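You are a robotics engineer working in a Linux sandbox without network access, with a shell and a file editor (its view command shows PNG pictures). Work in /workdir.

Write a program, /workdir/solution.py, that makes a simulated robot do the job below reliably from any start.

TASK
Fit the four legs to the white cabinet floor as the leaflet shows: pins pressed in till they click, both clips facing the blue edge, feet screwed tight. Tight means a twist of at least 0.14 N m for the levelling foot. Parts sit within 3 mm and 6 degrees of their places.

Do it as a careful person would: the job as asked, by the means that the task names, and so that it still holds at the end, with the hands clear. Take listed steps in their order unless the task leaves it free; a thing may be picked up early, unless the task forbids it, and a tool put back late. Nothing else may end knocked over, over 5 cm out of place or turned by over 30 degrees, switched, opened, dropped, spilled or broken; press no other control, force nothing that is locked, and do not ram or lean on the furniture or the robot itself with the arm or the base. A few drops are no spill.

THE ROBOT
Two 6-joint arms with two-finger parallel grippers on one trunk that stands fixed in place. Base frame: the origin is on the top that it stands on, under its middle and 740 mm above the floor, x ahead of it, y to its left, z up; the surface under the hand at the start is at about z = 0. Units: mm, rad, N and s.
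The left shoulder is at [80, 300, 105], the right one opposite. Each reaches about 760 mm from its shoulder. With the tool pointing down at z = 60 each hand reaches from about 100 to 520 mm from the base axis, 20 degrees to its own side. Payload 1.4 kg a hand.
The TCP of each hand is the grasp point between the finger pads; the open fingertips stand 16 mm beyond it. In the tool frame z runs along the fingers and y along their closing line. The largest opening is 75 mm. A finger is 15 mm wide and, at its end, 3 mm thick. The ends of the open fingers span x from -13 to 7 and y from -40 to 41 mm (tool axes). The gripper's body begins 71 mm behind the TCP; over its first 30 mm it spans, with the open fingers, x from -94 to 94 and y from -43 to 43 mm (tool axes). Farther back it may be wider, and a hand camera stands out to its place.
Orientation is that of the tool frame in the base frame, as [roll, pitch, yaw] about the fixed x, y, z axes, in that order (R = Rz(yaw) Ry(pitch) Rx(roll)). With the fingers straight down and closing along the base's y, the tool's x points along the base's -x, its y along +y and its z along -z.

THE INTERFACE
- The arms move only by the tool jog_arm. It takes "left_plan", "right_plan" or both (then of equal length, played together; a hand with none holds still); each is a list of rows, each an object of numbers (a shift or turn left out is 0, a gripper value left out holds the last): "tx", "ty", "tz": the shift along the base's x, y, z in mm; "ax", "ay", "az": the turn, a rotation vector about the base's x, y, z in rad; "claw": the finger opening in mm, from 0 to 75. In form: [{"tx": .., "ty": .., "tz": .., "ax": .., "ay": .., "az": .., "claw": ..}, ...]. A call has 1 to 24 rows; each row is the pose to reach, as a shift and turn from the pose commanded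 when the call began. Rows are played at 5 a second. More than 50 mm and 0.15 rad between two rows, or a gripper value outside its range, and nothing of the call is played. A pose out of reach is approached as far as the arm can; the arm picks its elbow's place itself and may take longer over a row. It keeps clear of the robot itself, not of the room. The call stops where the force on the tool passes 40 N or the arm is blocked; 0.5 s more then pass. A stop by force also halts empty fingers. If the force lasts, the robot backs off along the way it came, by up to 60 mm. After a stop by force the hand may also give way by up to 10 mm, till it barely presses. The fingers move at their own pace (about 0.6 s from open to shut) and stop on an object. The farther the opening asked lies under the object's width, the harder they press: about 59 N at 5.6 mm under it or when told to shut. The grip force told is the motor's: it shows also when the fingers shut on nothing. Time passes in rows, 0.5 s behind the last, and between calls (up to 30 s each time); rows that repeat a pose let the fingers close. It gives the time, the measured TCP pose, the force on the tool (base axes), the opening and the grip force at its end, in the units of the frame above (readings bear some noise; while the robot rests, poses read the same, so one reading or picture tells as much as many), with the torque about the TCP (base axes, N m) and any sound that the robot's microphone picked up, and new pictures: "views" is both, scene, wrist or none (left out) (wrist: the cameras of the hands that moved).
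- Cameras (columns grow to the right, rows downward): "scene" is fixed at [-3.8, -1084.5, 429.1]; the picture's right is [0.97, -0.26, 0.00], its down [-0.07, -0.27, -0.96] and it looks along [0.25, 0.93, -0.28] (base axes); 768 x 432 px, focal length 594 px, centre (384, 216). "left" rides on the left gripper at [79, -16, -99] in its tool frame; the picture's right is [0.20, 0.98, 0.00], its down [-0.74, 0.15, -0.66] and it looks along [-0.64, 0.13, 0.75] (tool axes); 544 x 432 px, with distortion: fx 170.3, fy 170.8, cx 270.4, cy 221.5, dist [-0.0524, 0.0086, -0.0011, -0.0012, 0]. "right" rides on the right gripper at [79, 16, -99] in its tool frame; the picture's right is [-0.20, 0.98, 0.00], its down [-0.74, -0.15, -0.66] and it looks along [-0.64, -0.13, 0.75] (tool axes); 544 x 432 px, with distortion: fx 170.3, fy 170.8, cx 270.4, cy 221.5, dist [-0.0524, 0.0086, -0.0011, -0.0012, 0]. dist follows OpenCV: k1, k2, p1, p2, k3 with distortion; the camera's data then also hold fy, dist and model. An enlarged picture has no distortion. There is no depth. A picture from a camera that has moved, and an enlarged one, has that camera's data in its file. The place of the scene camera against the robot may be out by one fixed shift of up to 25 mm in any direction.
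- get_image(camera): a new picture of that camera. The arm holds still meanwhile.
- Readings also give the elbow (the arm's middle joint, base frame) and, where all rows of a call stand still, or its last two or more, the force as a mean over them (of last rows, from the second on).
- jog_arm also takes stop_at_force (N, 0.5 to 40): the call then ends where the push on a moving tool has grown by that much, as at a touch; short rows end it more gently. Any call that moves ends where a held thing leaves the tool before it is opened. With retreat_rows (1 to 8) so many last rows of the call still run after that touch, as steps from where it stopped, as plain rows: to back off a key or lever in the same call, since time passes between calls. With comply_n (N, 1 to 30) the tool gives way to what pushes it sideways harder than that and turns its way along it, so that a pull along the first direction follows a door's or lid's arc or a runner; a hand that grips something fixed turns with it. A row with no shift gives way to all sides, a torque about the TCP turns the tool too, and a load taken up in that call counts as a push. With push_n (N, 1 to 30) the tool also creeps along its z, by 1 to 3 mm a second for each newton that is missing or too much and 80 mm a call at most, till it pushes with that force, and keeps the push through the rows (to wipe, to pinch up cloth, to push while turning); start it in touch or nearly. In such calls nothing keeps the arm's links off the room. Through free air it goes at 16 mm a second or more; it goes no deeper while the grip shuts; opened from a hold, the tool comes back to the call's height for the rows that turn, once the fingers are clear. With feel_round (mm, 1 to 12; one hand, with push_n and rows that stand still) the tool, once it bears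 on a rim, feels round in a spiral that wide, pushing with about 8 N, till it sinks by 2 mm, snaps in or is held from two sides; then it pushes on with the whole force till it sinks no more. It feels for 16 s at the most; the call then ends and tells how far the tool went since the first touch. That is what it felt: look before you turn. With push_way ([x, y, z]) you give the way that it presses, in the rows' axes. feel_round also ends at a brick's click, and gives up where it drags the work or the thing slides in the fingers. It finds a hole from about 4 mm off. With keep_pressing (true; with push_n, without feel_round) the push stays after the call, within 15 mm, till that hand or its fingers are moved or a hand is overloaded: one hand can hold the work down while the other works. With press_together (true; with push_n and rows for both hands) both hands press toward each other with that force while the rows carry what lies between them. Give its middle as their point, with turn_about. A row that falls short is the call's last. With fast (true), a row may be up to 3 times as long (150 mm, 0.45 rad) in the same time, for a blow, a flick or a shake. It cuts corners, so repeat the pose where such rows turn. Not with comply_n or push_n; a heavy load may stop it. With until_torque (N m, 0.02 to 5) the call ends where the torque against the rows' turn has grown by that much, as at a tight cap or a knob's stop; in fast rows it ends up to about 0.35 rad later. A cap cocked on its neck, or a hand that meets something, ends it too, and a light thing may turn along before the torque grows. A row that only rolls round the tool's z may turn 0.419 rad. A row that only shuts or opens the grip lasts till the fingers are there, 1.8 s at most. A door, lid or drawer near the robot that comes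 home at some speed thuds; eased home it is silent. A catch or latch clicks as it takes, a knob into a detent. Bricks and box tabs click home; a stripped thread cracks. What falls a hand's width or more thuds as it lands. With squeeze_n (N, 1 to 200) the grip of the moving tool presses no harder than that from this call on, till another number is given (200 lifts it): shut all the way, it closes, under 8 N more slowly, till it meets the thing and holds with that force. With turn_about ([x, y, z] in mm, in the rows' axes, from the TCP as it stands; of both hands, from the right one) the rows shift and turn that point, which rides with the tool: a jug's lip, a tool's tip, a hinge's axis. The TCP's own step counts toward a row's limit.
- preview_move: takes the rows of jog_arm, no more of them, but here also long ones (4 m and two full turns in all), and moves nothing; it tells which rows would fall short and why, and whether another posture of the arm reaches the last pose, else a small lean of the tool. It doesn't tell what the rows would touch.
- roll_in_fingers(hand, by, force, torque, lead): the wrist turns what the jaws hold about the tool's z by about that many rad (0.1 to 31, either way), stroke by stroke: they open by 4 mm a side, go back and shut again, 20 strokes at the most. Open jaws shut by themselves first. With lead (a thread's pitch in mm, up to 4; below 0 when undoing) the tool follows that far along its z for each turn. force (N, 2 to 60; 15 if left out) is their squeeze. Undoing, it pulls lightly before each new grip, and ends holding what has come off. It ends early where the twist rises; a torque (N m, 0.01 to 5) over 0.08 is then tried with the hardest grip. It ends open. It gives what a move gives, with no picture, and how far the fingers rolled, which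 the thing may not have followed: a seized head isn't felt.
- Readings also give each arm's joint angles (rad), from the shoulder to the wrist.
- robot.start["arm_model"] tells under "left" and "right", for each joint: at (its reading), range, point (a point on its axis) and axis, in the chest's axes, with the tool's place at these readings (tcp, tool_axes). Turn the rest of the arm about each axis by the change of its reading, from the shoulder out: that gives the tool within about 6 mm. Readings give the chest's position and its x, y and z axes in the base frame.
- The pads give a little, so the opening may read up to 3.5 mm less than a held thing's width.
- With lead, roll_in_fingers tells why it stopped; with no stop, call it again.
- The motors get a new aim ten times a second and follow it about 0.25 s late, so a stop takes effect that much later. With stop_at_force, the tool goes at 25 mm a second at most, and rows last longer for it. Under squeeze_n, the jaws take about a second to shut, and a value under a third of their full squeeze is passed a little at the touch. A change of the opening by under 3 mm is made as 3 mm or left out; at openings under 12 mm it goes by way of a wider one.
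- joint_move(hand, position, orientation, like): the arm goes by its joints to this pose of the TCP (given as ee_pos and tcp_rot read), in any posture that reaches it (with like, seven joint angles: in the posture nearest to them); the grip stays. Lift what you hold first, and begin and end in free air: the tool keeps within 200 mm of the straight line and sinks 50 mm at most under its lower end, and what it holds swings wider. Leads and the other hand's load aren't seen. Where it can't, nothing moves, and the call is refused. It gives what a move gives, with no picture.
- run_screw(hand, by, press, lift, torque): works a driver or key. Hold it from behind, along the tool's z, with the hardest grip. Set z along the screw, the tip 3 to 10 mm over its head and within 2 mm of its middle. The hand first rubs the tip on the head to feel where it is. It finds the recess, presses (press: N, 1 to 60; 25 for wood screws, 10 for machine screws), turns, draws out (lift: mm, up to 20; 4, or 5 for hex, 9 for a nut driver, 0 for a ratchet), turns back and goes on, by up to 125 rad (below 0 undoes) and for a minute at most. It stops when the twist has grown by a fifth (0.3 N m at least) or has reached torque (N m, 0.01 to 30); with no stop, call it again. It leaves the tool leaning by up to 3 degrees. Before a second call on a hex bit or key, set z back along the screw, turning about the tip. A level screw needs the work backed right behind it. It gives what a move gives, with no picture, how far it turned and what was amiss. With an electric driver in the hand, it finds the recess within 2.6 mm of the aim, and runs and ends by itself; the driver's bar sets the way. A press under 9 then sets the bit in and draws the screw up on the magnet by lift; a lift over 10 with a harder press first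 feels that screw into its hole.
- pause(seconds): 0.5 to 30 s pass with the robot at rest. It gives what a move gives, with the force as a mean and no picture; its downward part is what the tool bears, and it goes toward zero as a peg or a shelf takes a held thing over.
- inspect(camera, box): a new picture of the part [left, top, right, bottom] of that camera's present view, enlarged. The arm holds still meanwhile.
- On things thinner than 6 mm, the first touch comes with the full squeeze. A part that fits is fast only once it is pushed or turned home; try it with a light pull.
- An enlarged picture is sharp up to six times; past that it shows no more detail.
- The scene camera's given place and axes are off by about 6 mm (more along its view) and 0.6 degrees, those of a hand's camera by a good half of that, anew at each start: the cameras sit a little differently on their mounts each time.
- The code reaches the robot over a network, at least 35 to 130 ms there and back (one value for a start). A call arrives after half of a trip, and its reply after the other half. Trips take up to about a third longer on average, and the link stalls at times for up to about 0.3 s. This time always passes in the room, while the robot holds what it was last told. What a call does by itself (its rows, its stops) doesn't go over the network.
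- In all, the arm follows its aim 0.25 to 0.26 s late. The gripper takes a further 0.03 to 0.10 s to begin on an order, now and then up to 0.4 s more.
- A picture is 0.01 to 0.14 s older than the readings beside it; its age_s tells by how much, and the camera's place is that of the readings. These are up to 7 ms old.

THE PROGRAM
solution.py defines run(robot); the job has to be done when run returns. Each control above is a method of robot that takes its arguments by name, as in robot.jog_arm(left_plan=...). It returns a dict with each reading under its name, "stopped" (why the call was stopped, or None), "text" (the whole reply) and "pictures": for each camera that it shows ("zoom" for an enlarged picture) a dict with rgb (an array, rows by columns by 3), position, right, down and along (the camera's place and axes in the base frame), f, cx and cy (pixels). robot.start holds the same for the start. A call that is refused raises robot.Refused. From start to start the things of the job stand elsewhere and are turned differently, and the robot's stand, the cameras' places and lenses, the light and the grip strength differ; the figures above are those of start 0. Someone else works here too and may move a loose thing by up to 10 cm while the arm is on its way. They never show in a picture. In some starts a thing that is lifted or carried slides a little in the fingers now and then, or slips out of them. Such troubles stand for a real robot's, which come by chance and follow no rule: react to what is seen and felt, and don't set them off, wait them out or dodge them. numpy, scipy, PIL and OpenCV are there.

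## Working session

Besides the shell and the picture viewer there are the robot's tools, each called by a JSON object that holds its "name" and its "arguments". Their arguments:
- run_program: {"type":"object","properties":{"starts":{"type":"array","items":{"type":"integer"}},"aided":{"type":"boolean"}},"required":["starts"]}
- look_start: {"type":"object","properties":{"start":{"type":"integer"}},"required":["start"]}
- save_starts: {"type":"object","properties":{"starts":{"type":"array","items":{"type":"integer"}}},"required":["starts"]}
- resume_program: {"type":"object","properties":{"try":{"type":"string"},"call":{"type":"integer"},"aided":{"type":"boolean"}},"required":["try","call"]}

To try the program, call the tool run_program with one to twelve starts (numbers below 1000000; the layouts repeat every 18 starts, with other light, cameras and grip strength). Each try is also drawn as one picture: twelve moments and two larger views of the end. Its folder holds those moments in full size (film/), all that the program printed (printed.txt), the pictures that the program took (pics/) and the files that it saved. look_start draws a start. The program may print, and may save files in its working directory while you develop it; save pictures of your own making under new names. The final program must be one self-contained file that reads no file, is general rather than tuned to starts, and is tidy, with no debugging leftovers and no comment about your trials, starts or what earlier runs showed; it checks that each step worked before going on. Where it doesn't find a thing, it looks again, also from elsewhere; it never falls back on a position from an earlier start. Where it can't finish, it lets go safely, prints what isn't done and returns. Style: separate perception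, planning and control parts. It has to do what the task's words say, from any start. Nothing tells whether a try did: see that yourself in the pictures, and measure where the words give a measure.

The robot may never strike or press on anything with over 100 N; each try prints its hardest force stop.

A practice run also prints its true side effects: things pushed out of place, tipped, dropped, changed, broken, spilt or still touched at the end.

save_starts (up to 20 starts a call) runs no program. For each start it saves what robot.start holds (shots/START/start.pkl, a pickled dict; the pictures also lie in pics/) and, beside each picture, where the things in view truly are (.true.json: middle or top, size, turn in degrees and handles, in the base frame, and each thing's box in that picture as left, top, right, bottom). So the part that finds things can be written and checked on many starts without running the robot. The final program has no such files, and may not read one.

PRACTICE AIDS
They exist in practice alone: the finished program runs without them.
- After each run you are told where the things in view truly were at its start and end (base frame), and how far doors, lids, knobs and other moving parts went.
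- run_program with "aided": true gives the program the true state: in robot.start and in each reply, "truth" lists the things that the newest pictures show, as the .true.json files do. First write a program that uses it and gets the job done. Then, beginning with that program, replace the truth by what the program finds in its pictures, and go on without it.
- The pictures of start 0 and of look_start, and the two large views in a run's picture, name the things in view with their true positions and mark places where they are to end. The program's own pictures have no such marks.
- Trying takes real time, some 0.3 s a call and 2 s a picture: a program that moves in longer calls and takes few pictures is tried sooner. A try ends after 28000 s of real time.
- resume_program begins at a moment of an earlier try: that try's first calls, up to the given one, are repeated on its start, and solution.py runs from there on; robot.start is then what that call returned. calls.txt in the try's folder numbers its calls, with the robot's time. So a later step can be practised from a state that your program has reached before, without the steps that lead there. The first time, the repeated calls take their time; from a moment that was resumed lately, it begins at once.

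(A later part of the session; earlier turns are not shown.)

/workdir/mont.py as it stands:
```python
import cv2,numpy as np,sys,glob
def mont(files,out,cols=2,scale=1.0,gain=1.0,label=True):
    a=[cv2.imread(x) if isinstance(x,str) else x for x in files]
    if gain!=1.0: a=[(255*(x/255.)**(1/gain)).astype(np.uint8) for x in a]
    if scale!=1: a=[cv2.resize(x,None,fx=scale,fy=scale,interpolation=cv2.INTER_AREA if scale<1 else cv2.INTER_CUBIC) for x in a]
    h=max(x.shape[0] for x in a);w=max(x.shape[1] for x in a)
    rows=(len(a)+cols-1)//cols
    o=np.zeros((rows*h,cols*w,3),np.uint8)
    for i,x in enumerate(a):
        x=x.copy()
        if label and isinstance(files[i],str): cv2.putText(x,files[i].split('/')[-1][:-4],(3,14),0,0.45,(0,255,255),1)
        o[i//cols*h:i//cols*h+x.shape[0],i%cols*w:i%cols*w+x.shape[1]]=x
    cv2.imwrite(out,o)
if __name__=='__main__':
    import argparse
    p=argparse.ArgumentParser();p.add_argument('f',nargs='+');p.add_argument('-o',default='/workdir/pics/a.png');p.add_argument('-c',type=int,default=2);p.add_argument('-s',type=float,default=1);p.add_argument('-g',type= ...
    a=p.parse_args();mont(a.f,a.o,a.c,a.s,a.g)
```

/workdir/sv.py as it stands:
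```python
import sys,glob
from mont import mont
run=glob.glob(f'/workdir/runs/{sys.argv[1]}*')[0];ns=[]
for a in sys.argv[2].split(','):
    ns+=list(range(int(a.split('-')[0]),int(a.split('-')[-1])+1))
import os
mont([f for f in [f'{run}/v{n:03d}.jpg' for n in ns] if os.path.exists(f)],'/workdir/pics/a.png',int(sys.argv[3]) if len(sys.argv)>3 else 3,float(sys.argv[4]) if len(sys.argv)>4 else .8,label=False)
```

```bash
cd /workdir; sed -n 690,792p runs/032_start405/out.txt | grep -v "^ *~" | cut -c1-200; grep -n "calibrate" runs/032_start405/out.txt | head -30; python sv.py 032_start405 157,162,163,164,181,182 3 0.9
```

```text
   fingers 0 -> 30.9 56.1N  
 put_on 0 [c399 t649 r1246]
  enter 0 [c399 t649 r1246]
   low_route [22, 19, 31, 36, 36, 36, 36, 37, 54, 69] 0.6s
   line_up 0 [c401 t656 r1263]
    v136 tube sup 0.79 n 201 at [221.7  80.7  66.2]  d [-0.   0.1 -0.  -0.2  0.   0. ] 0.2s tube:[213, 73] z[67, 147] t1 y132
    v137 socket sup 0.59 n 324 at [230.6  97.    5.8]  d [ 0.1 -1.8 -1.2 -0.1  0.   0. ] 0.2s socket:[222, 90] z[7, 42] t0 y-121
    -> [230.6  97.1  -1.2]y-8
   -> [230.6  97.1  -1.2]y-8
  slide_home [230.6  97.1  -1.2]y-8 23 [c405 t662 r1276]
  let_go  [c407 t664 r1287]
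   fingers 46 -> 45.9 0.1N  
 see_on_leg tube 0 [c410 t668 r1294]
  v138 tube sup 0.67 n 263 at [230.2  99.5  22.9]  d [-0.2  0.8 -0.1  0.5 -0.  -0. ] 0.4s tube:[221, 90] z[23, 103] t0 y132
  -> [230.2  99.5  22.9]y-8
carry_out fit clip 1 [c411 t668 r1295]
 fetch clip 1 [c411 t668 r1295]
  pick left clip@[ 275.3 -134.9    0.2] lean10q0 [c411 t668 r1300]
   look_down_on [ 275.3 -134.9    0. ] [1.1 0.9 0.9 1.3 1.7 0.9] [c411 t668 r1300]
    v139 wide [ 231.8 -121.6  126.7]y-20
   check_surroundings view [c413 t678 r1315]
   v140 clip sup 0.00 n 0 at [ 275.5 -135.1    0.2] y-13 d [ 0.2 -0.2 -0.  -0.  -0.   0. ] 0.1s clip:[339, -177] z[0, 14] t0 y-102
   begin_search clip [ 275.3 -134.9    0.2] [c415 t680 r1320]
    discard_views  [c415 t680 r1320]
   SETBACK a clip is gone from its place
 recover a clip is gone from its place clip [c415 t680 r1320]
  v141 wide [ 265.8 -133.    56.9]y-13
  TRUTH socket[221,90,25]t0y-120 tube[221,90,63]t0y132 clip[265,-35,7]t0y-93 socket[245,258,25]t0y-51 tube[245,258,63]t0y-68 clip[339,-177,7]t0y-102 socket[414,234,25]t0y-31 tube[414,233,63]t0y-152 so
 fetch clip 1 [c416 t680 r1321]
  take_stock  [c416 t680 r1321]
   visit [ 275.3 -134.9    0. ] [c416 t680 r1321]
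    look_down_on [ 275.3 -134.9    0. ] [c418 t688 r1331]
     v142 wide [ 275.8 -138.3  123.2]y-80
   proposals clip 340,-168 52,-24 108,-196 400,-112 428,-140 460,-252 64,-192 264,-220 108,-236 236,-128 320,-132 404,-68 0.2s
   examine clip [ 340. -168.    0.] [c420 t691 r1337]
    visit [ 340. -168.    0.] [c420 t691 r1337]
     look_down_on [ 340. -168.    0.] [c420 t691 r1337]
      v143 wide [ 340.6 -166.4  126.8]y-80
    v144 clip sup 0.76 n 158 at [ 354.7 -168.5   -0.8] y0 d [20.7 -4.5 -0.8 -0.1  0.   0. ] 0.3s clip:[339, -177] z[0, 14] t0 y-102
    v145 plate sup 0.85 n 53 at [ 354.8 -168.5   -0.8] y-12 d [ 0.1  0.   0.  -0.1 -0.3 -2.4] 0.3s 
    v146 clip sup 0.68 n 140 at [ 354.6 -168.6   -1. ] y-13 d [-0.1 -0.  -0.1 -0.  -0.  -0. ] 0.1s clip:[339, -177] z[0, 14] t0 y-102
    v147 plate sup 0.82 n 54 at [ 354.8 -168.7   -0.9] y-12 d [ 0.2 -0.1  0.  -0.4 -1.3  0.4] 0.3s 
  pick left clip@[280.5 -25.4   0.2] lean0q0 [c424 t693 r1347]
   look_down_on [280.5 -25.4   0. ] [0.9 0.6 1.4 1.1 1.5 0.9] [c425 t700 r1356]
    v148 wide [271.3  -7.1 122. ]y-60
   check_surroundings view [c427 t704 r1363]
   v149 clip sup 0.71 n 171 at [280.7 -26.7   0.4] y-3 d [ 0.2 -1.3  0.2 -0.1  0.3 -0. ] 0.1s clip:[265, -35] z[0, 14] t0 y-93
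   v150 plate sup 0.50 n 36 at [280.7 -26.8   0.4] y-3 d [ 0.  -0.1  0.   0.1  0.   0.2] 0.3s 
   fingers 0 -> 38.7 56.5N  
 put_on 1 [c435 t715 r1377]
  enter 1 [c435 t715 r1377]
   low_route [23, 25, 47, 54, 54, 54, 54, 61, 90, 116] 0.4s
   line_up 1 [c437 t722 r1387]
    v151 clip sup 0.67 n 173 at [289.  263.9 117. ] y-8 d [-2.5  0.4  0.6  0.   0.4 -0.3] 0.2s clip:[274, 256] z[117, 131] t0 y-99
    v152 tube sup 0.77 n 98 at [254.8 267.6  22.9]  d [ 0.6  0.5 -0.1  0.2  0.  -0. ] 0.1s tube:[245, 258] z[23, 103] t0 y-68
    -> [254.8 267.3  -0.1]y-8
   -> [254.8 267.3  -0.1]y-8
  slide_home [254.8 267.3  -0.1]y-8 41.50 [c444 t731 r1405]
  let_go  [c446 t734 r1427]
   fingers 54 -> 53.7 0.0N  
 see_on_leg clip 1 [c449 t739 r1448]
  v153 clip sup 0.73 n 80 at [253.3 267.4  41.6] y-8 d [-0.9  0.2  0.1  0.5  1.3 -0. ] 0.2s clip:[239, 259] z[42, 56] t0 y-95
  v154 plate sup 0.81 n 59 at [253.7 267.3  41.7] y-4 d [ 0.4 -0.   0.1  0.2 -1.   3.6] 0.3s 
  -> [253.7 267.3  41.6]y-4
carry_out fit clip 0 [c450 t739 r1449]
 fetch clip 0 [c450 t739 r1449]
  begin_search clip [ 354.8 -168.6    0.2] [c450 t739 r1450]
   discard_views  [c450 t739 r1450]
  SETBACK no hand can get at a clip
 recover no hand can get at a clip clip [c450 t739 r1450]
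14: calibrate left [c10 t15 r23]
15:  calibrate 1 [336.1 174.7   0. ]y-6
16:  calibrate 2 [328.7 172.1   0. ]y-8
19:  calibrate 3 [329.1 173.6   0. ]y-8
22:  calibrate 4 [327.3 171.5   0. ]y-8
25:  calibrate 5 [326.3 170.4   0. ]y-8
28:  calibrate 6 [326.5 170.8   0. ]y-8
31:  calibrate 7 [326.5 171.1   0. ]y-8
32: calibrate right [c20 t34 r47]
41:  calibrate 1 [326.5 171.1   0. ]y-8
44:  calibrate 2 [326.5 171.1   0. ]y-8
47:  calibrate 3 [326.5 171.1   0. ]y-8
50:  calibrate 4 [326.5 171.1   0. ]y-8
53:  calibrate 5 [326.5 171.1   0. ]y-8
56:  calibrate 6 [326.5 171.1   0. ]y-8
```

View /workdir/pics/a.png

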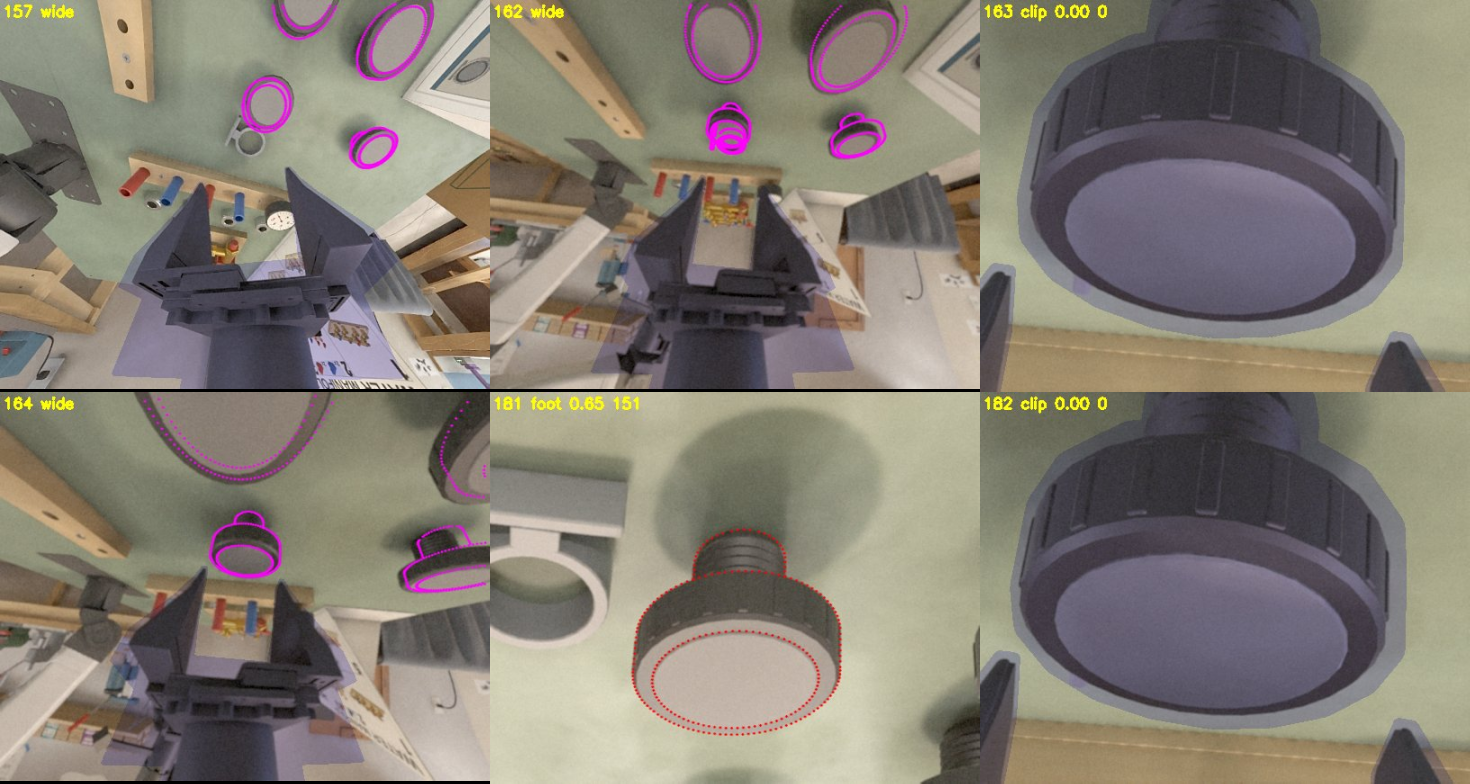

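```bash
cd /workdir; cat mock.py; cat ed.py; ls runs/032_start405/*.pkl | tail -8; head -c 1500 tools.py
```

```text
"""Logic and planning check without the simulator: ideal robot, vision returns its prior."""
import sys,os,pickle,glob,json,types,time
os.makedirs('/workdir/tmp/mock',exist_ok=True);os.chdir('/workdir/tmp/mock')
src=''.join(open(f).read() for f in sorted(glob.glob('/workdir/src/[1-9]*.py')))
open('/workdir/all.py','w').write(src);exec(compile(src,'/workdir/all.py','exec'))
np.set_printoptions(precision=1,suppress=True,linewidth=190,legacy='1.25')
NM={'socket':'leg socket','pin':'locking pin','tube':'leg tube','clip':'toe kick clip','foot':'levelling foot'}
def truth_of(n):
    out={}
    for f in glob.glob(f'/workdir/shots/{n}/pics/*.true.json'):
        t=json.load(open(f));t=t if isinstance(t,list) else t.get('things',t)
        for x in t: out[x['name'],tuple(x['centre'])]=x
    return list(out.values())
class Mock:
    class Refused(Exception): pass
    def __init__(s,n):
        s.start=pickle.load(open(f'/workdir/shots/{n}/start.pkl','rb'));s.r=dict(s.start);s.t=0;s.calls=0;s.job=None;s.log=[];s.fast=0
        s.K={h:Kinematics(s.start,h) for h in ('left','right')};s.q={h:np.array(s.start[h+'_joint angles'])[Kinematics.JOINTS] for h in s.K}
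        s.cmd={h:pose(Rotation.from_euler('xyz',s.start[h+'_tcp_rot']).as_matrix(),s.start[h+'_ee_pos']) for h in s.K};s.minclear=99
    def jog_arm(s,left_plan=None,right_plan=None,**o):
        h='left' if left_plan else 'right';rows=left_plan or right_plan;assert 1<=len(rows)<=24;s.calls+=1;s.t+=.2*len(rows)+.7
        base=s.cmd[h];prev=base;r=s.r;r['stopped']=None;r['heard']=None;arm=s.job.arm;k=3 if o.get('fast') else 1
        if 'until_torque' in o and s.job.scene.fitted[s.job.steps[0][2]][FOOT]<=FOOT.seat+.01: rows=rows[:2];r['stopped']='the torque grew'
        for row in rows:
            v=np.array([row[a] for a in Arm.ROW_KEYS])*np.repeat([1,LEVER],3);p=nudged(base,v);d=difference(p,prev);prev=p
            assert length(d[:3])<50*k and length(d[3:])<.15*LEVER*k,d
            for _ in range(3): s.q[h]=s.K[h].toward(s.q[h],p)[0]
            if 'claw' in row: r[h+'_finger_gap']=row['claw'] or s.width()
        s.cmd[h]=p;q=s.q[h]
        if s.K[h].room(q)<-.025: print('AIM BEYOND LIMIT',np.degrees(q))
        if arm.push: q=arm.goal+arm.lead if not r['stopped'] else arm.q
        if arm.push>20: r['heard']='snap'
        if r['stopped']: s.cmd[h]=s.K[h].read_pose(q);s.q[h]=q
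        q=q-arm.lead*.8;p=s.K[h].read_pose(q)
        r[h+'_ee_pos']=p[:3,3];r[h+'_tcp_rot']=Rotation.from_matrix(p[:3,:3]).as_euler('xyz');r[h+'_joint angles']=np.insert(q,2,0)
        return dict(r)
    def width(s):
        f=sys._getframe()
        while f:
            if f.f_code.co_name=='pick': return f.f_locals['grasp'].width-1
            if f.f_code.co_name=='screw': return 48
            f=f.f_back
        return 0
    def get_image(s,camera): s.calls+=1;return dict(pictures={camera:s.start['pictures'][camera]})
    def inspect(s,camera,box): s.calls+=1;return dict(pictures={'zoom':s.start['pictures'][camera]})
class Fake:
    def __init__(s,f): s.frame=f;s.support=.8;s.count=100;s.merit=50
    def convinces(s,n): return True
find_plate=lambda view,fit:fit
def locate(shape,view,priors,doubt,ways,step=3):
    P=np.reshape(priors,(-1,4,4));f=prior=P[len(P)//2]
    if shape is CLIP_RING and R.job.steps[0][0]=='straighten' and R.job.steps[0] not in R.log: R.log.append(R.job.steps[0]);f=prior@upright(np.zeros(3),-.12)
    return Fake(f)
_f=Arm.follow
def follow(s,rows,*a,**k): s.goal=rows[-1];return _f(s,rows,*a,**k)
Arm.follow=follow
Scene.looks_right=lambda *a:True
def survey(s):
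    sc=s.scene;T=truth_of(N);b=[x for x in T if x['name']=='cabinet floor'][0];sc.board=upright([*b['centre'][:2],0],np.radians(b['yaw']+90))
    for k in KINDS:
        for x in T:
            if x['name']==NM[k.name]: sc.add(Part(k,upright([*x['centre'][:2],k.rest],np.radians(x['yaw']+90)*(k is CLIP))))
    B=sc.board[:3,3];px=195 if N in (0,5,13,16) else 145 if B[0]<290 else 195;px=sc.racks[0][0] if sc.racks else px
    top=max([r[1] for r in sc.racks],default=B[1]-180)
    while top+46<B[1]-160: top+=46
    C={PIN:[(px-B[0],top-46*i-B[1]) for i in range(4)],FOOT:[(x,y) for x in (45,125,180) for y in (-200,-300)],CLIP:[(x,y) for x in (-45,0) for y in (-200,-300)],SOCKET:[(x,y) for x in (-20,-100,-180) for y in (190,280)],TUBE:[(x,y) for x in (60,130,180) for y in (190,280)]}
    for k in KINDS:
        for x,y in C[k]:
            p=B+[x,y,k.rest]
            if sc.lacking(k)>0 and all(length(p[:2]-o.place[:2])>(30 if k is PIN else 65) for o in sc.loose): sc.add(Part(k,upright(p)))
    pins=np.array(sc.racks);sc.leaflet=upright([pins[0,0]+295,pins[:,1].max()+111,0],0.)
    s.ready=[s.arms[0]]+([s.arms[1]] if length(sc.board[:2,3]-s.arms[1].kinematics.base)<570 else [])
    for a in s.arms: s.arm=a;s.go(parked(a.kinematics))
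    sc.map_ground([]);sc.ground.depth[:]=-200;print('lacking',[sc.lacking(k) for k in KINDS],end=' ')
Job.survey=survey
_rec=Job.recover
def recover(s,e,*a,**k): print('\n  SETBACK',s.steps[0][0],s.steps[0][1].name,s.steps[0][2],e,end='');_rec(s,e,*a,**k)
Job.recover=recover
_low=Space.low_route
def low_route(s,a,b):
    w=_low(s,a,b)
    if w is None: print('H',end='')
    return w
Space.low_route=low_route
_ch=plan_fetch
def plan_fetch(*a):
    r=_ch(*a)
    if r: print(f'{r[0].side[0]}{np.degrees(r[2].lean):.0f}'+(f'q{np.degrees(r[2].twist):.0f}' if r[2].twist else ''),end=' ');return r
_h=Job.handiest
def handiest(s,*a):
    r=_h(s,*a)
    if len(r)==3: print(f'[{s.arm.side[0]} sweep{np.degrees(r[2]):.0f} lean{180-np.degrees(tilt_of(r[0])):.0f}]',end=' ')
    else: print(f'[{s.arm.side[0]} drag{180-np.degrees(tilt_of(r[0])):.0f}]',end=' ')
    return r
Job.handiest=handiest
_i=Job.__init__
def init(s,robot): _i(s,robot);robot.job=s
Job.__init__=init
if __name__=='__main__':
    for N in map(int,sys.argv[1:]):
        t=time.time();print(N,end=': ');R=Mock(N);run(R);print(f'calls {R.calls} sim {R.t:.0f} cpu {time.time()-t:.0f}',flush=True)
import glob
def sub(n,a,b,cnt=1):
    f=glob.glob(f'/workdir/src/{n}*.py')[0];s=open(f).read();assert a in s,(f,a);assert cnt!=1 or s.count(a)==1,('many',a);open(f,'w').write(s.replace(a,b))
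def method(n,name,new):
    """replace a def (any indent) by new text"""
    import re
    f=glob.glob(f'/workdir/src/{n}*.py')[0];L=open(f).read().split('\n')
    i=[k for k,l in enumerate(L) if re.match(rf'\s*def {name}\(',l)];assert len(i)==1,(name,i);i=i[0];ind=len(L[i])-len(L[i].lstrip());j=i+1
    while j<len(L) and (not L[j].strip() or len(L[j])-len(L[j].lstrip())>ind): j+=1
    while not L[j-1].strip(): j-=1
    L[i:j]=new.strip('\n').split('\n') if new else [];open(f,'w').write('\n'.join(L))
runs/032_start405/job0350.pkl
runs/032_start405/job0374.pkl
runs/032_start405/job0392.pkl
runs/032_start405/job0411.pkl
runs/032_start405/job0450.pkl
runs/032_start405/jogs.pkl
runs/032_start405/moves.pkl
runs/032_start405/views.pkl
import pickle,sys,time,glob,json
exec(compile(''.join(open(f).read() for f in sorted(glob.glob('/workdir/src/[1-9]*.py'))),'/workdir/all.py','exec'));open('/workdir/all.py','w').write(''.join(open(f).read() for f in sorted(glob.glob('/workdir/src/[1-9]*.py'))))
from mont import mont
np.set_printoptions(precision=2,suppress=True,linewidth=190,legacy='1.25')
NM={'socket':'leg socket','pin':'locking pin','tube':'leg tube','clip':'toe kick clip','foot':'levelling foot'}
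def draw(view,items,label='',gain=1.6,up=1):
    im=(255*(view.image/255)**(1/gain)).astype(np.uint8)[...,::-1].copy()
    im[view.hidden>0]=im[view.hidden>0]*[1,.85,.85]
    im=cv2.resize(im,None,fx=up,fy=up,interpolation=cv2.INTER_CUBIC)
    for shape,frame,col in items:
        for u in view.outline(shape,frame)[1]: cv2.circle(im,tuple(int(round(v*16)) for v in (u+.5)*up-.5),14,col,-1,cv2.LINE_AA,4)
    cv2.putText(im,label,(3,20),0,.6,(0,255,255),2);return im
def load(run): return [d for d in pickle.load(open(f'/workdir/runs/{run}/log.pkl','rb')) if isinstance(d,dict)]
def start_of(n): return pickle.load(open(f'/workdir/shots/{n%18}/start.pkl','rb'))
def stored(run,name='views'):
    f=open(glob.glob(f'/workdir/runs/{run}*')[0]+f'/{name}.pkl','rb');out=[]
    while True:
        try: x=pickle.load(f)
        except EOFError: return out
        out+=x if isinstance(x,list) else [x]
def zoomview(d):
    v=View.__new__(View);v.image=d['image'];v.size=np.array(v.image.shape[1::-1]);v.focal=d['focal'];v.centre=d['c
```

```bash
cd /workdir; sed -n 1060,1200p runs/032_start401/out.txt | grep -v "^ *~" | cut -c1-170 | head -90; grep -n "carry_out" runs/032_start401/out.txt | cut -c1-60; sed -n 235,275p runs/032_start410/out.txt | cut -c1-220
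```

```text
    visit [ 320. -268.    0.] [c581 t951 r1825]
     look_down_on [ 320. -268.    0.] [c581 t951 r1825]
      v241 wide [ 320.8 -266.9  125.4]y20
    v242 clip sup 0.64 n 156 at [ 315.7 -270.9   -0.6] y0 d [-2.3  1.1 -0.6 -0.1  0.1  0. ] 0.1s clip:[318, -274] z[0, 14] t0 y-107
    v243 plate sup 0.77 n 56 at [ 315.6 -271.    -0.6] y-17 d [-0.1 -0.   0.   0.2  0.6  2.5] 0.3s 
  pick right clip@[ 315.6 -270.9    0.2] lean15q0 [c584 t953 r1829]
   look_down_on [ 315.6 -270.9    0. ] [ 0.1 -0.   2.3  0.6  1.7  0.4] [c584 t953 r1829]
    v244 wide [ 316.2 -270.7  125.3]y-100
   check_surroundings view [c586 t960 r1836]
   v245 clip sup 0.72 n 172 at [ 316.2 -270.2    0.2] y-17 d [ 0.5  0.7 -0.  -0.  -0.1  0. ] 0.1s clip:[318, -274] z[0, 14] t0 y-107
   v246 plate sup 0.81 n 58 at [ 316.3 -270.1    0.1] y-17 d [ 0.1  0.1 -0.  -0.2  0.2  0. ] 0.3s 
   fingers 0 -> 38.8 58.1N  
 put_on 0 [c591 t968 r1847]
  enter 0 [c591 t968 r1847]
   set_down  [c591 t968 r1847]
    low_route [23, 19, 19, 22] 0.1s
    begin_search clip [ 381.8 -291.2    5.1] [c594 t980 r1867]
     discard_views  [c594 t980 r1867]
    let_go  [c594 t980 r1867]
     fingers 54 -> 53.8 0.0N  
   SETBACK the clip can't be brought to its place as it is held
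 recover the clip can't be brought to its place as it is held clip [c597 t984 r1871]
  v247 wide [ 383.4 -302.4   51.4]y100
  TRUTH socket[183,144,25]t0y-169 tube[192,-26,63]t0y143 clip[179,146,49]t0y-83 socket[193,-26,25]t0y-104 tube[184,145,63]t0y157 clip[389,-302,7]t0y9 socket[363,-16,25]t0
 fetch clip 0 [c598 t984 r1872]
  take_stock  [c598 t984 r1872]
   visit [ 381.8 -291.2    0. ] [c598 t984 r1872]
    look_down_on [ 381.8 -291.2    0. ] [c598 t984 r1872]
     v248 wide [ 382.2 -290.2  125.4]y60
   proposals clip 380,-292 664,-328 208,-208 208,-256 208,-108 232,-80 164,-84 344,-436 280,-76 416,-432 144,-32 408,-324 0.2s
   examine clip [ 380. -292.    0.] [c600 t986 r1875]
    v249 clip sup 0.77 n 188 at [ 382.1 -291.2   -0.2] y-0 d [ 2.1  2.8 -0.2 -0.1 -0.  -0. ] 0.2s clip:[389, -302] z[0, 14] t0 y9
    v250 plate sup 0.91 n 66 at [ 382.1 -291.3   -0.2] y99 d [-0.1 -0.1 -0.  -0.2 -0.  -0.5] 0.2s 
    v251 clip sup 0.68 n 166 at [ 382.2 -291.2   -0.3] y99 d [ 0.1  0.1 -0.3 -0.  -0.  -0. ] 0.2s clip:[389, -302] z[0, 14] t0 y9
    v252 plate sup 0.98 n 70 at [ 382.1 -291.3   -0.3] y100 d [-0.1 -0.1 -0.1 -0.5  0.1  0. ] 0.4s 
  pick right clip@[ 382.1 -291.3    0.2] lean0q-20 [c602 t986 r1882]
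   look_down_on [ 382.1 -291.3    0. ] [ 0.2  0.3  1.9  0.9  1.6 -1.3] [c602 t986 r1882]
    v253 wide [ 380.3 -291.8  124.4]y60
   check_surroundings view [c604 t993 r1887]
    v254 foot sup 0.86 n 188 at [ 444.4 -234.3    0.3]  d [ 0.3 -4.5  0.3  0.  -0.  -0. ] 0.1s foot:[454, -151] z[0, 39] t0 y-119
   v255 clip sup 0.73 n 176 at [ 382.6 -290.9   -0.1] y100 d [ 0.4  0.4 -0.3  0.1 -0.  -0. ] 0.1s clip:[389, -302] z[0, 14] t0 y9
   v256 plate sup 0.87 n 62 at [ 382.3 -290.9   -0.2] y100 d [-0.2 -0.  -0.1 -0.1 -0.   0.1] 0.3s 
   fingers 0 -> 39.6 58.1N  
 put_on 0 [c610 t1000 r1895]
  enter 0 [c610 t1000 r1895]
   low_route [20, 18, 18, 18, 18, 18, 18, 25, 48, 73, 106, 116] 1.2s
   line_up 0 [c612 t1009 r1909]
    v257 clip sup 0.69 n 176 at [218.1 -30.8 115.3] y3 d [-0.9 -0.4 -0.2 -0.1 -0.2 -0.9] 0.2s clip:[223, -36] z[115, 129] t0 y-87
    v258 tube sup 0.79 n 71 at [182.5 -20.4  23. ]  d [-2.6  1.  -0.  -0.  -0.2 -0. ] 0.1s tube:[192, -26] z[23, 103] t0 y143
    -> [182.2 -20.4  -0. ]y4
   -> [182.2 -20.4  -0. ]y4
  slide_home [182.2 -20.4  -0. ]y4 41.50 [c618 t1016 r1928]
  let_go  [c620 t1020 r1951]
   fingers 55 -> 54.6 0.1N  
 see_on_leg clip 0 [c623 t1024 r1965]
  v259 clip sup 0.65 n 88 at [182.7 -20.9  41.8] y4 d [-2.3  0.5  0.3  0.1  0.7  0. ] 0.2s clip:[187, -26] z[42, 56] t0 y-83
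  v260 plate sup 0.83 n 60 at [183.  -20.9  41.7] y8 d [ 0.3  0.1 -0.   0.3 -0.2  3.9] 0.5s 
  -> [183.  -21.   41.5]y7
carry_out fit foot 3 [c624 t1024 r1966]
 fetch foot 3 [c624 t1024 r1966]
  pick left foot@[ 350.7 -121.1    0. ] lean20q0 [c624 t1024 r1973]
   look_down_on [ 350.7 -121.1    0. ] [1.  0.8 1.  0.9 1.5 0. ] [c625 t1036 r1982]
    v261 wide [326.2 -82.3 125.6]y-60
   check_surroundings view [c627 t1042 r1988]
   v262 foot sup 0.82 n 183 at [ 349.3 -121.7    0.4]  d [-1.5 -0.6  0.4 -0.  -0.1  0. ] 0.2s foot:[359, -126] z[0, 39] t0 y-89
   fingers 0 -> 48.2 57.9N  
 put_on 3 [c634 t1049 r1997]
  enter 3 [c634 t1049 r1997]
   low_route [24, 24, 35, 30, 19, 24, 42, 72, 107, 116] 0.7s
   line_up 3 [c636 t1057 r2009]
    v263 foot sup 0.59 n 107 at [352.  153.8 116.1]  d [ 0.5 -0.2  0.4 -0.1 -0.3 -0. ] 0.1s foot:[362, 148] z[115, 154] t0 y-55
    v264 tube sup 0.72 n 180 at [342.8 159.7  23.1]  d [-1.1  0.7  0.1  0.1 -0.   0. ] 0.2s tube:[353, 154] z[23, 103] t0 y-154
    -> [342.8 159.6   0.1]y4
   -> [342.8 159.6   0.1]y4
  slide_home [342.8 159.6   0.1]y4 88.00 [c640 t1062 r2017]
  let_go  [c642 t1064 r2027]
   fingers 63 -> 63.1 0.1N  
 screw 3 [c645 t1067 r2036]
  see_on_leg foot 3 [c646 t1072 r2040]
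   v265 foot sup 0.87 n 175 at [343.3 160.   88. ]  d [-0.6  1.   0.  -0.1  0.1  0. ] 0.4s foot:[353, 155] z[88, 127] t0 y-55
   -> [343.3 160.   88. ]y4
  fingers 0 -> 48.9 57.9N  
  fingers 68 -> 67.8 0.1N  
  fingers 0 -> 48.9 57.7N  
  fingers 68 -> 67.8 0.0N  
  fingers 0 -> 48.7 58.1N  
286:carry_out fit socket 3 [c146 t232 r422]
322:carry_out fit socket 2 [c167 t271 r493]
361:carry_out fit socket 1 [c191 t305 r573]
399:carry_out fit socket 0 [c213 t337 r640]
435:carry_out fit pin 3 [c234 t368 r712]
475:carry_out fit pin 2 [c259 t411 r805]
514:carry_out fit pin 1 [c283 t452 r901]
553:carry_out fit pin 0 [c307 t492 r990]
591:carry_out fit tube 3 [c329 t527 r1060]
630:carry_out fit tube 2 [c353 t570 r1128]
665:carry_out fit tube 1 [c372 t601 r1182]
699:carry_out fit tube 0 [c392 t635 r1257]
735:carry_out fit clip 1 [c413 t669 r1339]
780:carry_out fit clip 0 [c439 t716 r1462]
1143:carry_out fit foot 3 [c624 t1024 r1966]
1240:carry_out fit foot 2 [c703 t1168 r2413]
1347:carry_out fit foot 1 [c790 t1315 r3039]
1445:carry_out fit foot 0 [c870 t1460 r3552]
1541:carry_out straighten clip 0 [c948 t1601 r4139]
1557:carry_out straighten clip 1 [c956 t1614 r4179]
   ~1 [197.4 353.7  43.3]y34 miss [-0.1 -0.4 -0.3  0.1 -0.1 -0.1] push 0.0 F [-0.3 -0.5 -0.1] Tz 0.01 gap 41.8 load z 6.7  
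   ~2 [197.7 354.7  42.8]y34 miss [ 0.1  0.6 -0.8  0.1 -0.2  0.1] push 8 F [ 0.2 -0.3  5.1] Tz 0.0 gap 41.8 load z 6.2  
  let_go  [c127 t180 r348]
   ~2 [197.1 355.   43.4]y34 miss [-0.2  0.5  0.6 -0.1  0.1  0.1] push 0.0 F [ 0.9 -0.1 -0.7] Tz 0.0 gap 41.8   
   fingers 57 -> 56.8 0.0N  
   ~5 [196.7 355.6  78.2]y34 miss [-0.4  0.4 -0.3  0.2 -0.3 -0.1] push 0.0 F [ 1.3 -0.6 -0.2] Tz 0.04 gap 56.8   
 see_on_leg socket 1 [c130 t184 r354]
  v058 socket sup 0.75 n 496 at [197.  354.3   6.6]  d [-0.2 -0.  -0.4  0.  -0.  -0. ] 0.3s socket:[212, 352] z[7, 42] t0 y-129
  -> [197.  354.3   6.6]y-6
carry_out fit socket 0 [c131 t184 r355]
 fetch socket 0 [c131 t184 r355]
  pick left socket@[ 71.4 464.7   0. ] lean0q0 [c131 t184 r356]
   look_down_on [ 71.4 464.7   0. ] [-1.5 -0.2  2.3  0.9  1.6 -0.1] [c131 t184 r356]
    ~10 [ 70.5 464.9 125.8]y80 miss [-0.9  0.5  0.8 -0.3  0.2 -0.2] push 0.0 F [ 0.2 -1.4  0. ] Tz -0.02 gap 56.8   
    v059 wide [ 70.5 464.9 125.8]y80
   check_surroundings view [c133 t188 r363]
   ~3 [ 71.5 463.5  71. ]y80 miss [ 0.1 -0.8 -0.1 -0.1  0.1  0.3] push 0.0 F [-1.2  0.6  0.4] Tz -0.03 gap 60.8   
   v060 socket sup 0.77 n 507 at [ 71.9 466.1  -0.8]  d [ 0.4  1.4 -0.8  0.1 -0.1  0. ] 0.2s socket:[86, 463] z[0, 35] t0 y-74
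   ~4 [ 73.1 465.7  35.7]y80 miss [ 1.2 -0.1  0.5  0.   0.   0.1] push 0.0 F [-0.3 -0.3  0.5] Tz 0.0 gap 60.8   
   ~1 [ 72.4 465.5  34.5]y80 miss [ 0.5 -0.3 -0.7 -0.4 -0.2 -0.2] push 0.0 F [ 0.4 -0.8  0.2] Tz -0.02 gap 60.8   
   fingers 0 -> 48.2 57.4N  
   fingers 61 -> 61.2 0.1N  
   ~4 [ 72.2 466.1  70.7]y80 miss [ 0.4  0.4  0.5  0.6 -0.1  0. ] push 0.0 F [ 0.1 -0.1 -1.2] Tz -0.04 gap 61.2   
   SETBACK the grip on a socket missed
 recover the grip on a socket missed socket [c140 t197 r378]
  v061 wide [ 72.2 466.1  70.7]y80
  TRUTH socket[212,352,25]t0y-129 tube[358,462,40]t0y-66 clip[279,41,7]t0y-84 socket[86,459,18]t0y-54 tube[380,561,40]t0y-86 clip[257,-53,7]t0y-96 socket[362,164,25]t0y175 tube[433,453,40]t0y-106 socket[381,334,25]t0y3 t
 fetch socket 0 [c141 t197 r378]
  pick left socket@[ 71.9 466.1   0. ] lean0q0 [c141 t197 r381]
   look_down_on [ 71.9 466.1   0. ] [-1.6 -0.2  2.4  0.9  1.6  0.6] [c141 t197 r381]
    ~4 [ 71.6 466.4 125.1]y140 miss [-0.3  0.6  0.1  0.   0.5 -0.1] push 0.0 F [-0.4 -2.5 -2.8] Tz -0.06 gap 61.2   
    v062 wide [ 71.6 466.4 125.1]y140
   check_surroundings view [c143 t201 r387]
   ~2 [ 73.2 467.6  67.9]y130 miss [ 1.3  1.9 -3.2 -0.4 -0.2 -0.1] push 0.0 F [-0.4 -1.6 -0.4] Tz 0.06 gap 61.2   
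   v063 socket sup 0.72 n 479 at [ 72.5 461.2  -1. ]  d [ 0.6 -5.  -1.  -0.  -0.2 -0. ] 0.6s socket:[86, 459] z[0, 35] t0 y-54
   ~4 [ 70.7 459.8  35.3]y130 miss [-1.7 -1.   0.3  0.1  0.1 -0. ] push 0.0 F [ 0.3 -0.4  0.8] Tz 0.01 gap 61.2   
   ~1 [ 72.9 462.2  36.2]y130 miss [ 0.4  1.4  1.2  0.1 -0.2 -0. ] push 0.0 F [ 0.4 -0.7  0. ] Tz -0.05 gap 61.2   
   ~1 [ 71.9 461.7  36.2]y130 miss [-0.6  0.9  1.2  0.3  0.   0.4] push 0.0 F [ 1.1  0.5 -0.7] Tz 0.0 gap 61.2   
   ~1 [ 72.8 459.5  34.7]y130 miss [ 0.3 -1.2 -0.4 -0.3 -0.  -0.3] push 0.0 F [-0.3  1.6  1.4] Tz 0.04 gap 61.2   
   ~1 [ 72.4 462.2  36.7]y130 miss [-0.1  1.4  1.7  0.7  0.   0.4] push 0.0 F [ 0.7  0.5 -1.2] Tz 0.01 gap 61.2   
   fingers 0 -> 41.2 58.1N  
```

```bash
cd /workdir; grep -n "proposals clip\|examine clip\|carry_out fit clip\|pick .* clip" runs/032_start401/out.txt | cut -c1-190 | head -70; grep -n -A6 "examine clip" runs/032_start401/out.txt | grep "clip sup\|plate sup" | cut -c1-170 | head -30
```

```text
136:  proposals clip 268,-144 488,-24 276,-260 316,-240 44,4 528,-40 240,-116 188,-84 480,96 592,-56 168,-12 224,-152 4.2s
137:  examine clip [ 268. -144.    0.] [c75 t108 r190]
144:  examine clip [488. -24.   0.] [c78 t113 r199]
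150:  examine clip [ 276. -260.    0.] [c81 t118 r205]
156:  examine clip [ 316. -240.    0.] [c84 t120 r210]
158:  examine clip [44.  4.  0.] [c85 t120 r211]
163:  examine clip [528. -40.   0.] [c88 t127 r221]
169:  examine clip [ 240. -116.    0.] [c91 t132 r228]
175:  examine clip [188. -84.   0.] [c94 t134 r233]
181:  examine clip [480.  96.   0.] [c97 t136 r236]
187:  examine clip [592. -56.   0.] [c100 t139 r241]
193:  examine clip [168. -12.  18.] [c103 t141 r245]
199:  examine clip [ 224. -152.    0.] [c106 t145 r251]
208:  proposals clip 316,-272 276,-260 44,-20 44,20 192,-84 308,-232 532,-44 332,-8 192,-40 488,16 488,-44 484,100 2.2s
209:  examine clip [ 316. -272.    0.] [c110 t150 r262]
211:  examine clip [ 44. -20.   0.] [c111 t150 r265]
217:  examine clip [44. 20.  0.] [c114 t156 r272]
223:  examine clip [332.  -8.  18.] [c117 t157 r276]
229:  examine clip [192. -40.  18.] [c120 t160 r281]
235:  examine clip [488.  16.   0.] [c123 t163 r287]
241:  examine clip [488. -44.   0.] [c126 t167 r294]
247:  proposals clip 316,-272 44,-20 276,-260 44,20 188,-84 308,-232 532,-44 332,-8 488,-44 192,-40 488,16 484,100 5.8s
253:  proposals clip 316,-272 44,-20 276,-260 44,20 188,-84 308,-232 532,-44 332,-8 488,-44 192,-40 488,16 484,100 4.1s
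259:  proposals clip 316,-272 44,-20 276,-260 44,20 308,-232 192,-84 532,-44 332,-8 488,-44 192,-40 488,16 484,100 3.3s
264:  proposals clip 316,-272 44,-20 276,-260 44,20 308,-232 192,-84 532,-44 332,-8 488,-44 192,-40 488,16 484,100 4.9s
269:  proposals clip 316,-272 44,-20 276,-260 44,20 308,-232 192,-84 532,-44 332,-8 488,-44 192,-40 488,16 484,100 4.3s
274:  proposals clip 316,-272 44,-20 276,-260 44,20 192,-84 308,-232 532,-44 332,-8 488,-44 192,-40 488,16 484,100 3.5s
279:  proposals clip 316,-272 44,-20 276,-260 44,20 192,-84 308,-232 532,-44 332,-8 192,-40 488,-44 160,-64 488,16 3.5s
280:  examine clip [160. -64.  18.] [c143 t226 r412]
735:carry_out fit clip 1 [c413 t669 r1339]
737:  pick left clip@[ 268.3 -141.2    0.2] lean0q180 [c413 t669 r1343]
780:carry_out fit clip 0 [c439 t716 r1462]
788:   proposals clip 228,216 244,-36 340,224 188,216 248,-72 420,180 280,212 380,228 424,136 384,160 284,-40 108,204 0.2s
789:   examine clip [228. 216.   0.] [c441 t719 r1468]
795:   examine clip [244. -36.  18.] [c444 t721 r1472]
801:   examine clip [340. 224.   0.] [c447 t726 r1482]
807:   examine clip [188. 216.   0.] [c450 t731 r1490]
813:   examine clip [248. -72.   0.] [c453 t734 r1494]
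819:   examine clip [420. 180.   0.] [c457 t740 r1508]
825:   examine clip [280. 212.   0.] [c460 t746 r1518]
831:   examine clip [380. 228.   0.] [c463 t750 r1523]
833:   examine clip [424. 136.   0.] [c464 t750 r1524]
839:   examine clip [384. 160.  18.] [c467 t755 r1530]
845:   examine clip [284. -40.  18.] [c470 t757 r1535]
851:   examine clip [108. 204.   0.] [c473 t762 r1543]
862:   proposals clip 308,-240 44,24 152,192 380,200 388,140 420,44 324,224 420,92 48,-24 188,216 276,-264 264,220 1.0s
863:   examine clip [ 308. -240.    0.] [c480 t777 r1562]
869:   examine clip [44. 24.  0.] [c483 t780 r1568]
875:   examine clip [152. 192.  18.] [c487 t788 r1577]
882:   examine clip [380. 200.  18.] [c492 t801 r1600]
888:   examine clip [388. 140.  18.] [c495 t805 r1607]
894:   examine clip [420.  44.   0.] [c498 t808 r1611]
900:   examine clip [324. 224.   0.] [c501 t810 r1615]
906:   examine clip [420.  92.   0.] [c504 t815 r1627]
912:   examine clip [ 48. -24.   0.] [c507 t819 r1636]
918:   examine clip [ 276. -264.    0.] [c510 t822 r1644]
925:   examine clip [264. 220.   0.] [c515 t832 r1664]
936:   proposals clip 308,-248 44,24 388,144 44,-16 380,200 192,56 152,192 416,80 396,0 416,36 412,176 544,-40 1.8s
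937:   examine clip [192.  56.  18.] [c521 t840 r1678]
939:   examine clip [416.  80.   0.] [c522 t840 r1680]
945:   examine clip [396.   0.  18.] [c525 t845 r1685]
947:   examine clip [544. -40.   0.] [c526 t845 r1686]
956:   proposals clip 308,-248 44,24 388,140 44,-16 152,192 388,180 192,56 352,228 392,96 300,224 188,216 272,-264 1.4s
957:   examine clip [388. 180.  18.] [c530 t854 r1702]
963:   examine clip [352. 228.   0.] [c533 t858 r1706]
965:   examine clip [392.  96.  18.] [c534 t858 r1707]
971:   examine clip [300. 224.   0.] [c537 t861 r1712]
982:   proposals clip 308,-248 44,24 388,144 44,-16 152,192 380,200 192,56 412,176 416,80 356,228 312,224 188,216 1.6s
987:   proposals clip 308,-248 44,24 388,144 44,-16 152,192 380,200 192,56 412,176 356,228 312,224 416,80 272,-264 1.8s
992:   proposals clip 308,-248 44,24 388,144 44,-16 152,192 380,200 192,56 412,176 356,228 416,80 272,-264 312,224 2.3s
142-   v044 clip sup 0.68 n 165 at [ 268.2 -141.2   -0.8] y-0 d [ 4.2  4.8 -0.8 -0.2 -0.1 -0. ] 0.2s clip:[272, -148] z[0, 14] t0 y-84
143-   v045 plate sup 0.76 n 48 at [ 268.3 -141.1   -0.8] y7 d [ 0.1  0.   0.   0.2 -1.  -3.4] 0.3s 
149-   v047 clip sup 0.14 n 34 at [493.6 -28.9   1. ] y-0 d [ 1.6  7.1  1.   0.3 -0.  -0. ] 0.3s clip:[272, -148] z[0, 14] t0 y-84
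155-   v049 clip sup 0.09 n 22 at [ 279.6 -261.4   -0.1] y-0 d [-2.4 -3.4 -0.1  0.1 -0.1 -0. ] 0.2s clip:[318, -274] z[0, 14] t0 y-107
157-   v050 clip sup 0.07 n 17 at [ 311.1 -252.5   -0.1] y0 d [ 1.1 -8.5 -0.1 -0.  -0.   0. ] 0.2s clip:[318, -274] z[0, 14] t0 y-107
168-   v053 clip sup 0.08 n 19 at [535.8 -38.9   0.3] y0 d [-2.2 -0.9  0.3  0.2  0.1  0. ] 0.1s clip:[272, -148] z[0, 14] t0 y-84
174-   v055 clip sup 0.06 n 15 at [ 228.  -106.8    0. ] y0 d [6.  1.2 0.  0.  0.  0. ] 0.1s clip:[272, -148] z[0, 14] t0 y-84
180-   v057 clip sup 0.07 n 17 at [175.3 -87.2  -0.1] y0 d [ 5.3  2.8 -0.1  0.1  0.   0. ] 0.2s clip:[272, -148] z[0, 14] t0 y-84
186-   v059 clip sup 0.09 n 21 at [486.4  85.9  -1.3] y0 d [ 4.4 -8.1 -1.3 -0.1  0.2  0. ] 0.2s clip:[272, -148] z[0, 14] t0 y-84
192-   v061 clip sup 0.02 n 5 at [606.5 -70.8   0.2] y0 d [ 4.5 -0.8  0.2  0.  -0.   0. ] 0.2s clip:[272, -148] z[0, 14] t0 y-84
198-   v063 clip sup 0.04 n 11 at [163.8 -25.8  18. ] y0 d [-4.2 -3.8  0.  -0.  -0.1  0. ] 0.2s clip:[272, -148] z[0, 14] t0 y-84
210-   v066 clip sup 0.10 n 24 at [ 303.3 -278.9   -0.2] y-0 d [ 5.3  9.1 -0.2 -0.1  0.1 -0. ] 0.2s clip:[318, -274] z[0, 14] t0 y-107
216-   v068 clip sup 0.06 n 13 at [ 35.6 -14.8  -0.1] y0 d [-6.4 -2.8 -0.1 -0.1  0.   0. ] 0.1s clip:[272, -148] z[0, 14] t0 y-84
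222-   v070 clip sup 0.04 n 9 at [36.7 -1.4 -0. ] y0 d [-5.3 -9.4 -0.   0.1 -0.   0. ] 0.3s clip:[272, -148] z[0, 14] t0 y-84
228-   v072 clip sup 0.03 n 6 at [336.   -1.6  18. ] y-0 d [-2.  -5.6 -0.   0.  -0.  -0. ] 0.2s clip:[272, -148] z[0, 14] t0 y-84
234-   v074 clip sup 0.06 n 13 at [174.9 -23.2  18.1] y-0 d [ 0.9  8.8  0.1 -0.1 -0.1 -0. ] 0.2s clip:[272, -148] z[0, 14] t0 y-84
240-   v076 clip sup 0.09 n 23 at [490.3  24.5  -0.1] y0 d [ 4.3  8.5 -0.1 -0.1  0.1  0. ] 0.2s clip:[272, -148] z[0, 14] t0 y-84
242-   v077 clip sup 0.06 n 13 at [504.3 -63.5   0.3] y-0 d [ 6.3 -3.5  0.3 -0.2  0.  -0. ] 0.1s clip:[272, -148] z[0, 14] t0 y-84
285-   v086 clip sup 0.10 n 23 at [155.6 -62.7  18.5] y0 d [-2.4  3.3  0.5 -0.1 -0.3  0. ] 0.1s clip:[272, -148] z[0, 14] t0 y-84
794-    v161 clip sup 0.05 n 11 at [232.3 214.5  -0.1] y-0 d [-3.7  4.5 -0.1  0.1 -0.  -0. ] 0.1s clip:[179, 146] z[42, 56] t0 y-83
800-    v163 clip sup 0.04 n 11 at [223.6 -50.3  18.3] y-0 d [-8.4 -0.3  0.3 -0.  -0.  -0. ] 0.1s clip:[179, 146] z[42, 56] t0 y-83
806-    v165 clip sup 0.08 n 19 at [338.3 199.7  18.3] y0 d [-9.7 -6.3  0.3 -0.   0.   0. ] 0.2s clip:[179, 146] z[42, 56] t0 y-83
812-    v167 clip sup 0.04 n 9 at [203.8 218.6   0.1] y0 d [ 9.8  2.6  0.1  0.  -0.   0. ] 0.1s clip:[179, 146] z[42, 56] t0 y-83
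818-    v169 clip sup 0.07 n 16 at [227.5 -49.2  18.1] y0 d [-2.5  6.8  0.1 -0.1  0.   0. ] 0.2s clip:[179, 146] z[42, 56] t0 y-83
824-    v171 clip sup 0.06 n 15 at [409.3 180.1   0.4] y0 d [-6.7 -1.9  0.4  0.  -0.   0. ] 0.1s clip:[179, 146] z[42, 56] t0 y-83
830-    v173 clip sup 0.05 n 12 at [290.7 220.1   0.2] y0 d [ 0.7 -1.9  0.2  0.  -0.   0. ] 0.1s clip:[179, 146] z[42, 56] t0 y-83
832-    v174 clip sup 0.04 n 10 at [357.2 227.6  -0.1] y-0 d [-6.8  1.6 -0.1  0.   0.  -0. ] 0.1s clip:[179, 146] z[42, 56] t0 y-83
838-    v176 clip sup 0.05 n 12 at [410.5 137.1   0.2] y0 d [-1.5 -2.9  0.2  0.  -0.1  0. ] 0.1s clip:[179, 146] z[42, 56] t0 y-83
844-    v178 clip sup 0.07 n 17 at [378.7 154.6  17.9] y0 d [-7.3  4.6 -0.1  0.  -0.1  0. ] 0.1s clip:[179, 146] z[42, 56] t0 y-83
850-    v180 clip sup 0.02 n 6 at [255.7 -47.   18.1] y0 d [-10.3   1.    0.1  -0.   -0.    0. ] 0.1s clip:[179, 146] z[42, 56] t0 y-83
```

```bash
cd /workdir; tail -c +1500 tools.py; cat mock2.py | head -60
```

```text
centre'];v.lens=np.zeros(5)
    v.hidden=np.unpackbits(d['hidden'])[:v.size.prod()].reshape(v.image.shape[:2]);v.camera=d['cam'];v.hand=d['hand'];return v
def restore(path):
    class U(pickle.Unpickler):
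        def persistent_load(s,i):
            a,b=i.split(':');return globals()[b] if a=='class' else next(k for k in KINDS if k.name==b)
    job=U(open(path,'rb')).load()
    return job
"""Planning check for fallen parts."""
import sys
exec(open('/workdir/mock.py').read().split("if __name__")[0])
rng=np.random.default_rng(int(sys.argv[1]))
Space.low_route=_low
def take_stock(s):
    s.search_from=None
    if getattr(s,'last',None) is not None:
        k,f=s.last;s.last=None;t=tilt_of(f);rest=np.radians(k.tilts+(0,));i=np.abs(np.abs(rest)-t).argmin();m=Part(k,f).middle
        pl=s.scene.on_surface(m[None])[0];print(f'set@{pl[:2]} t{np.degrees(t):.0f}',end=' ')
        fr=upright(pl,bearing(f[:3,2])+np.pi*(rest[i]<0))@k.resting(rest[i]) if rest[i] else upright(pl,yaw_of(f)*(k is CLIP))
        s.scene.loose.append(Part(k,tidied(k,fr)))
Job.take_stock=take_stock
_lg=Job.let_go
def let_go(s):
    if s.search_from is not None: s.last=(s.arm.held.kind,s.arm.load)
    _lg(s)
Job.let_go=let_go
Job.recover=_rec
for trial in range(int(sys.argv[2])):
    N=int(rng.integers(18));R=Mock(N);job=Job(R);sys.stdout=open(os.devnull,'w');job.survey();sys.stdout=sys.__stdout__;sc=job.scene
    kind=KINDS[int(rng.choice([0,0,1,1,2,2,3,4,4,4]))];hole=int(rng.choice(kind.holes));tilt=rng.choice(kind.tilts)
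    while job.steps[0]!=('fit',kind,hole):
        _,k,h=job.steps.pop(0);sc.fitted[h][k]=k.seat;sc.loose.remove([p for p in sc.loose if p.kind is k][0])
    p=[p for p in sc.loose if p.kind is kind][0];sc.loose.remove(p)
    while True:
        pl=p.place+(sc.on_leg(hole,0)[:3,3]-p.place)*rng.random()+rng.normal(size=3)*25;pl=sc.on_surface(pl[None])[0]
        rim=sc.on_surface(pl+ring(30,0,8))[:,2]
        if job.space().distance(pl[None]+25*UP)[0]>24 and np.ptp(rim)==0: break
    others=[q for q in sc.loose if q.kind is kind]
    for q,h in zip(others,[h for h in sc.open_holes(kind) if h!=hole]): sc.loose.remove(q);sc.fitted[h][kind]=kind.seat
    yaw=rng.uniform(-np.pi,np.pi);sc.loose.append(Part(kind,tidied(kind,upright(pl,yaw)@kind.resting(np.radians(tilt)))))
    print(f'L{N} {kind.name} h{hole} t{tilt} at {pl} yaw {np.degrees(wrapped(yaw-bearing(pl[:2]-sc.bases[0]))):.0f}:',end=' ');t=time.time()
    job.screw=lambda h:sc.fitted[h].update({FOOT:FOOT.seat}) or True
    try: job.carry_out('fit',kind,hole);print('DONE',f'{time.time()-t:.0f}s',flush=True)
    except Impasse as e: print('FAILED',e,flush=True)
```

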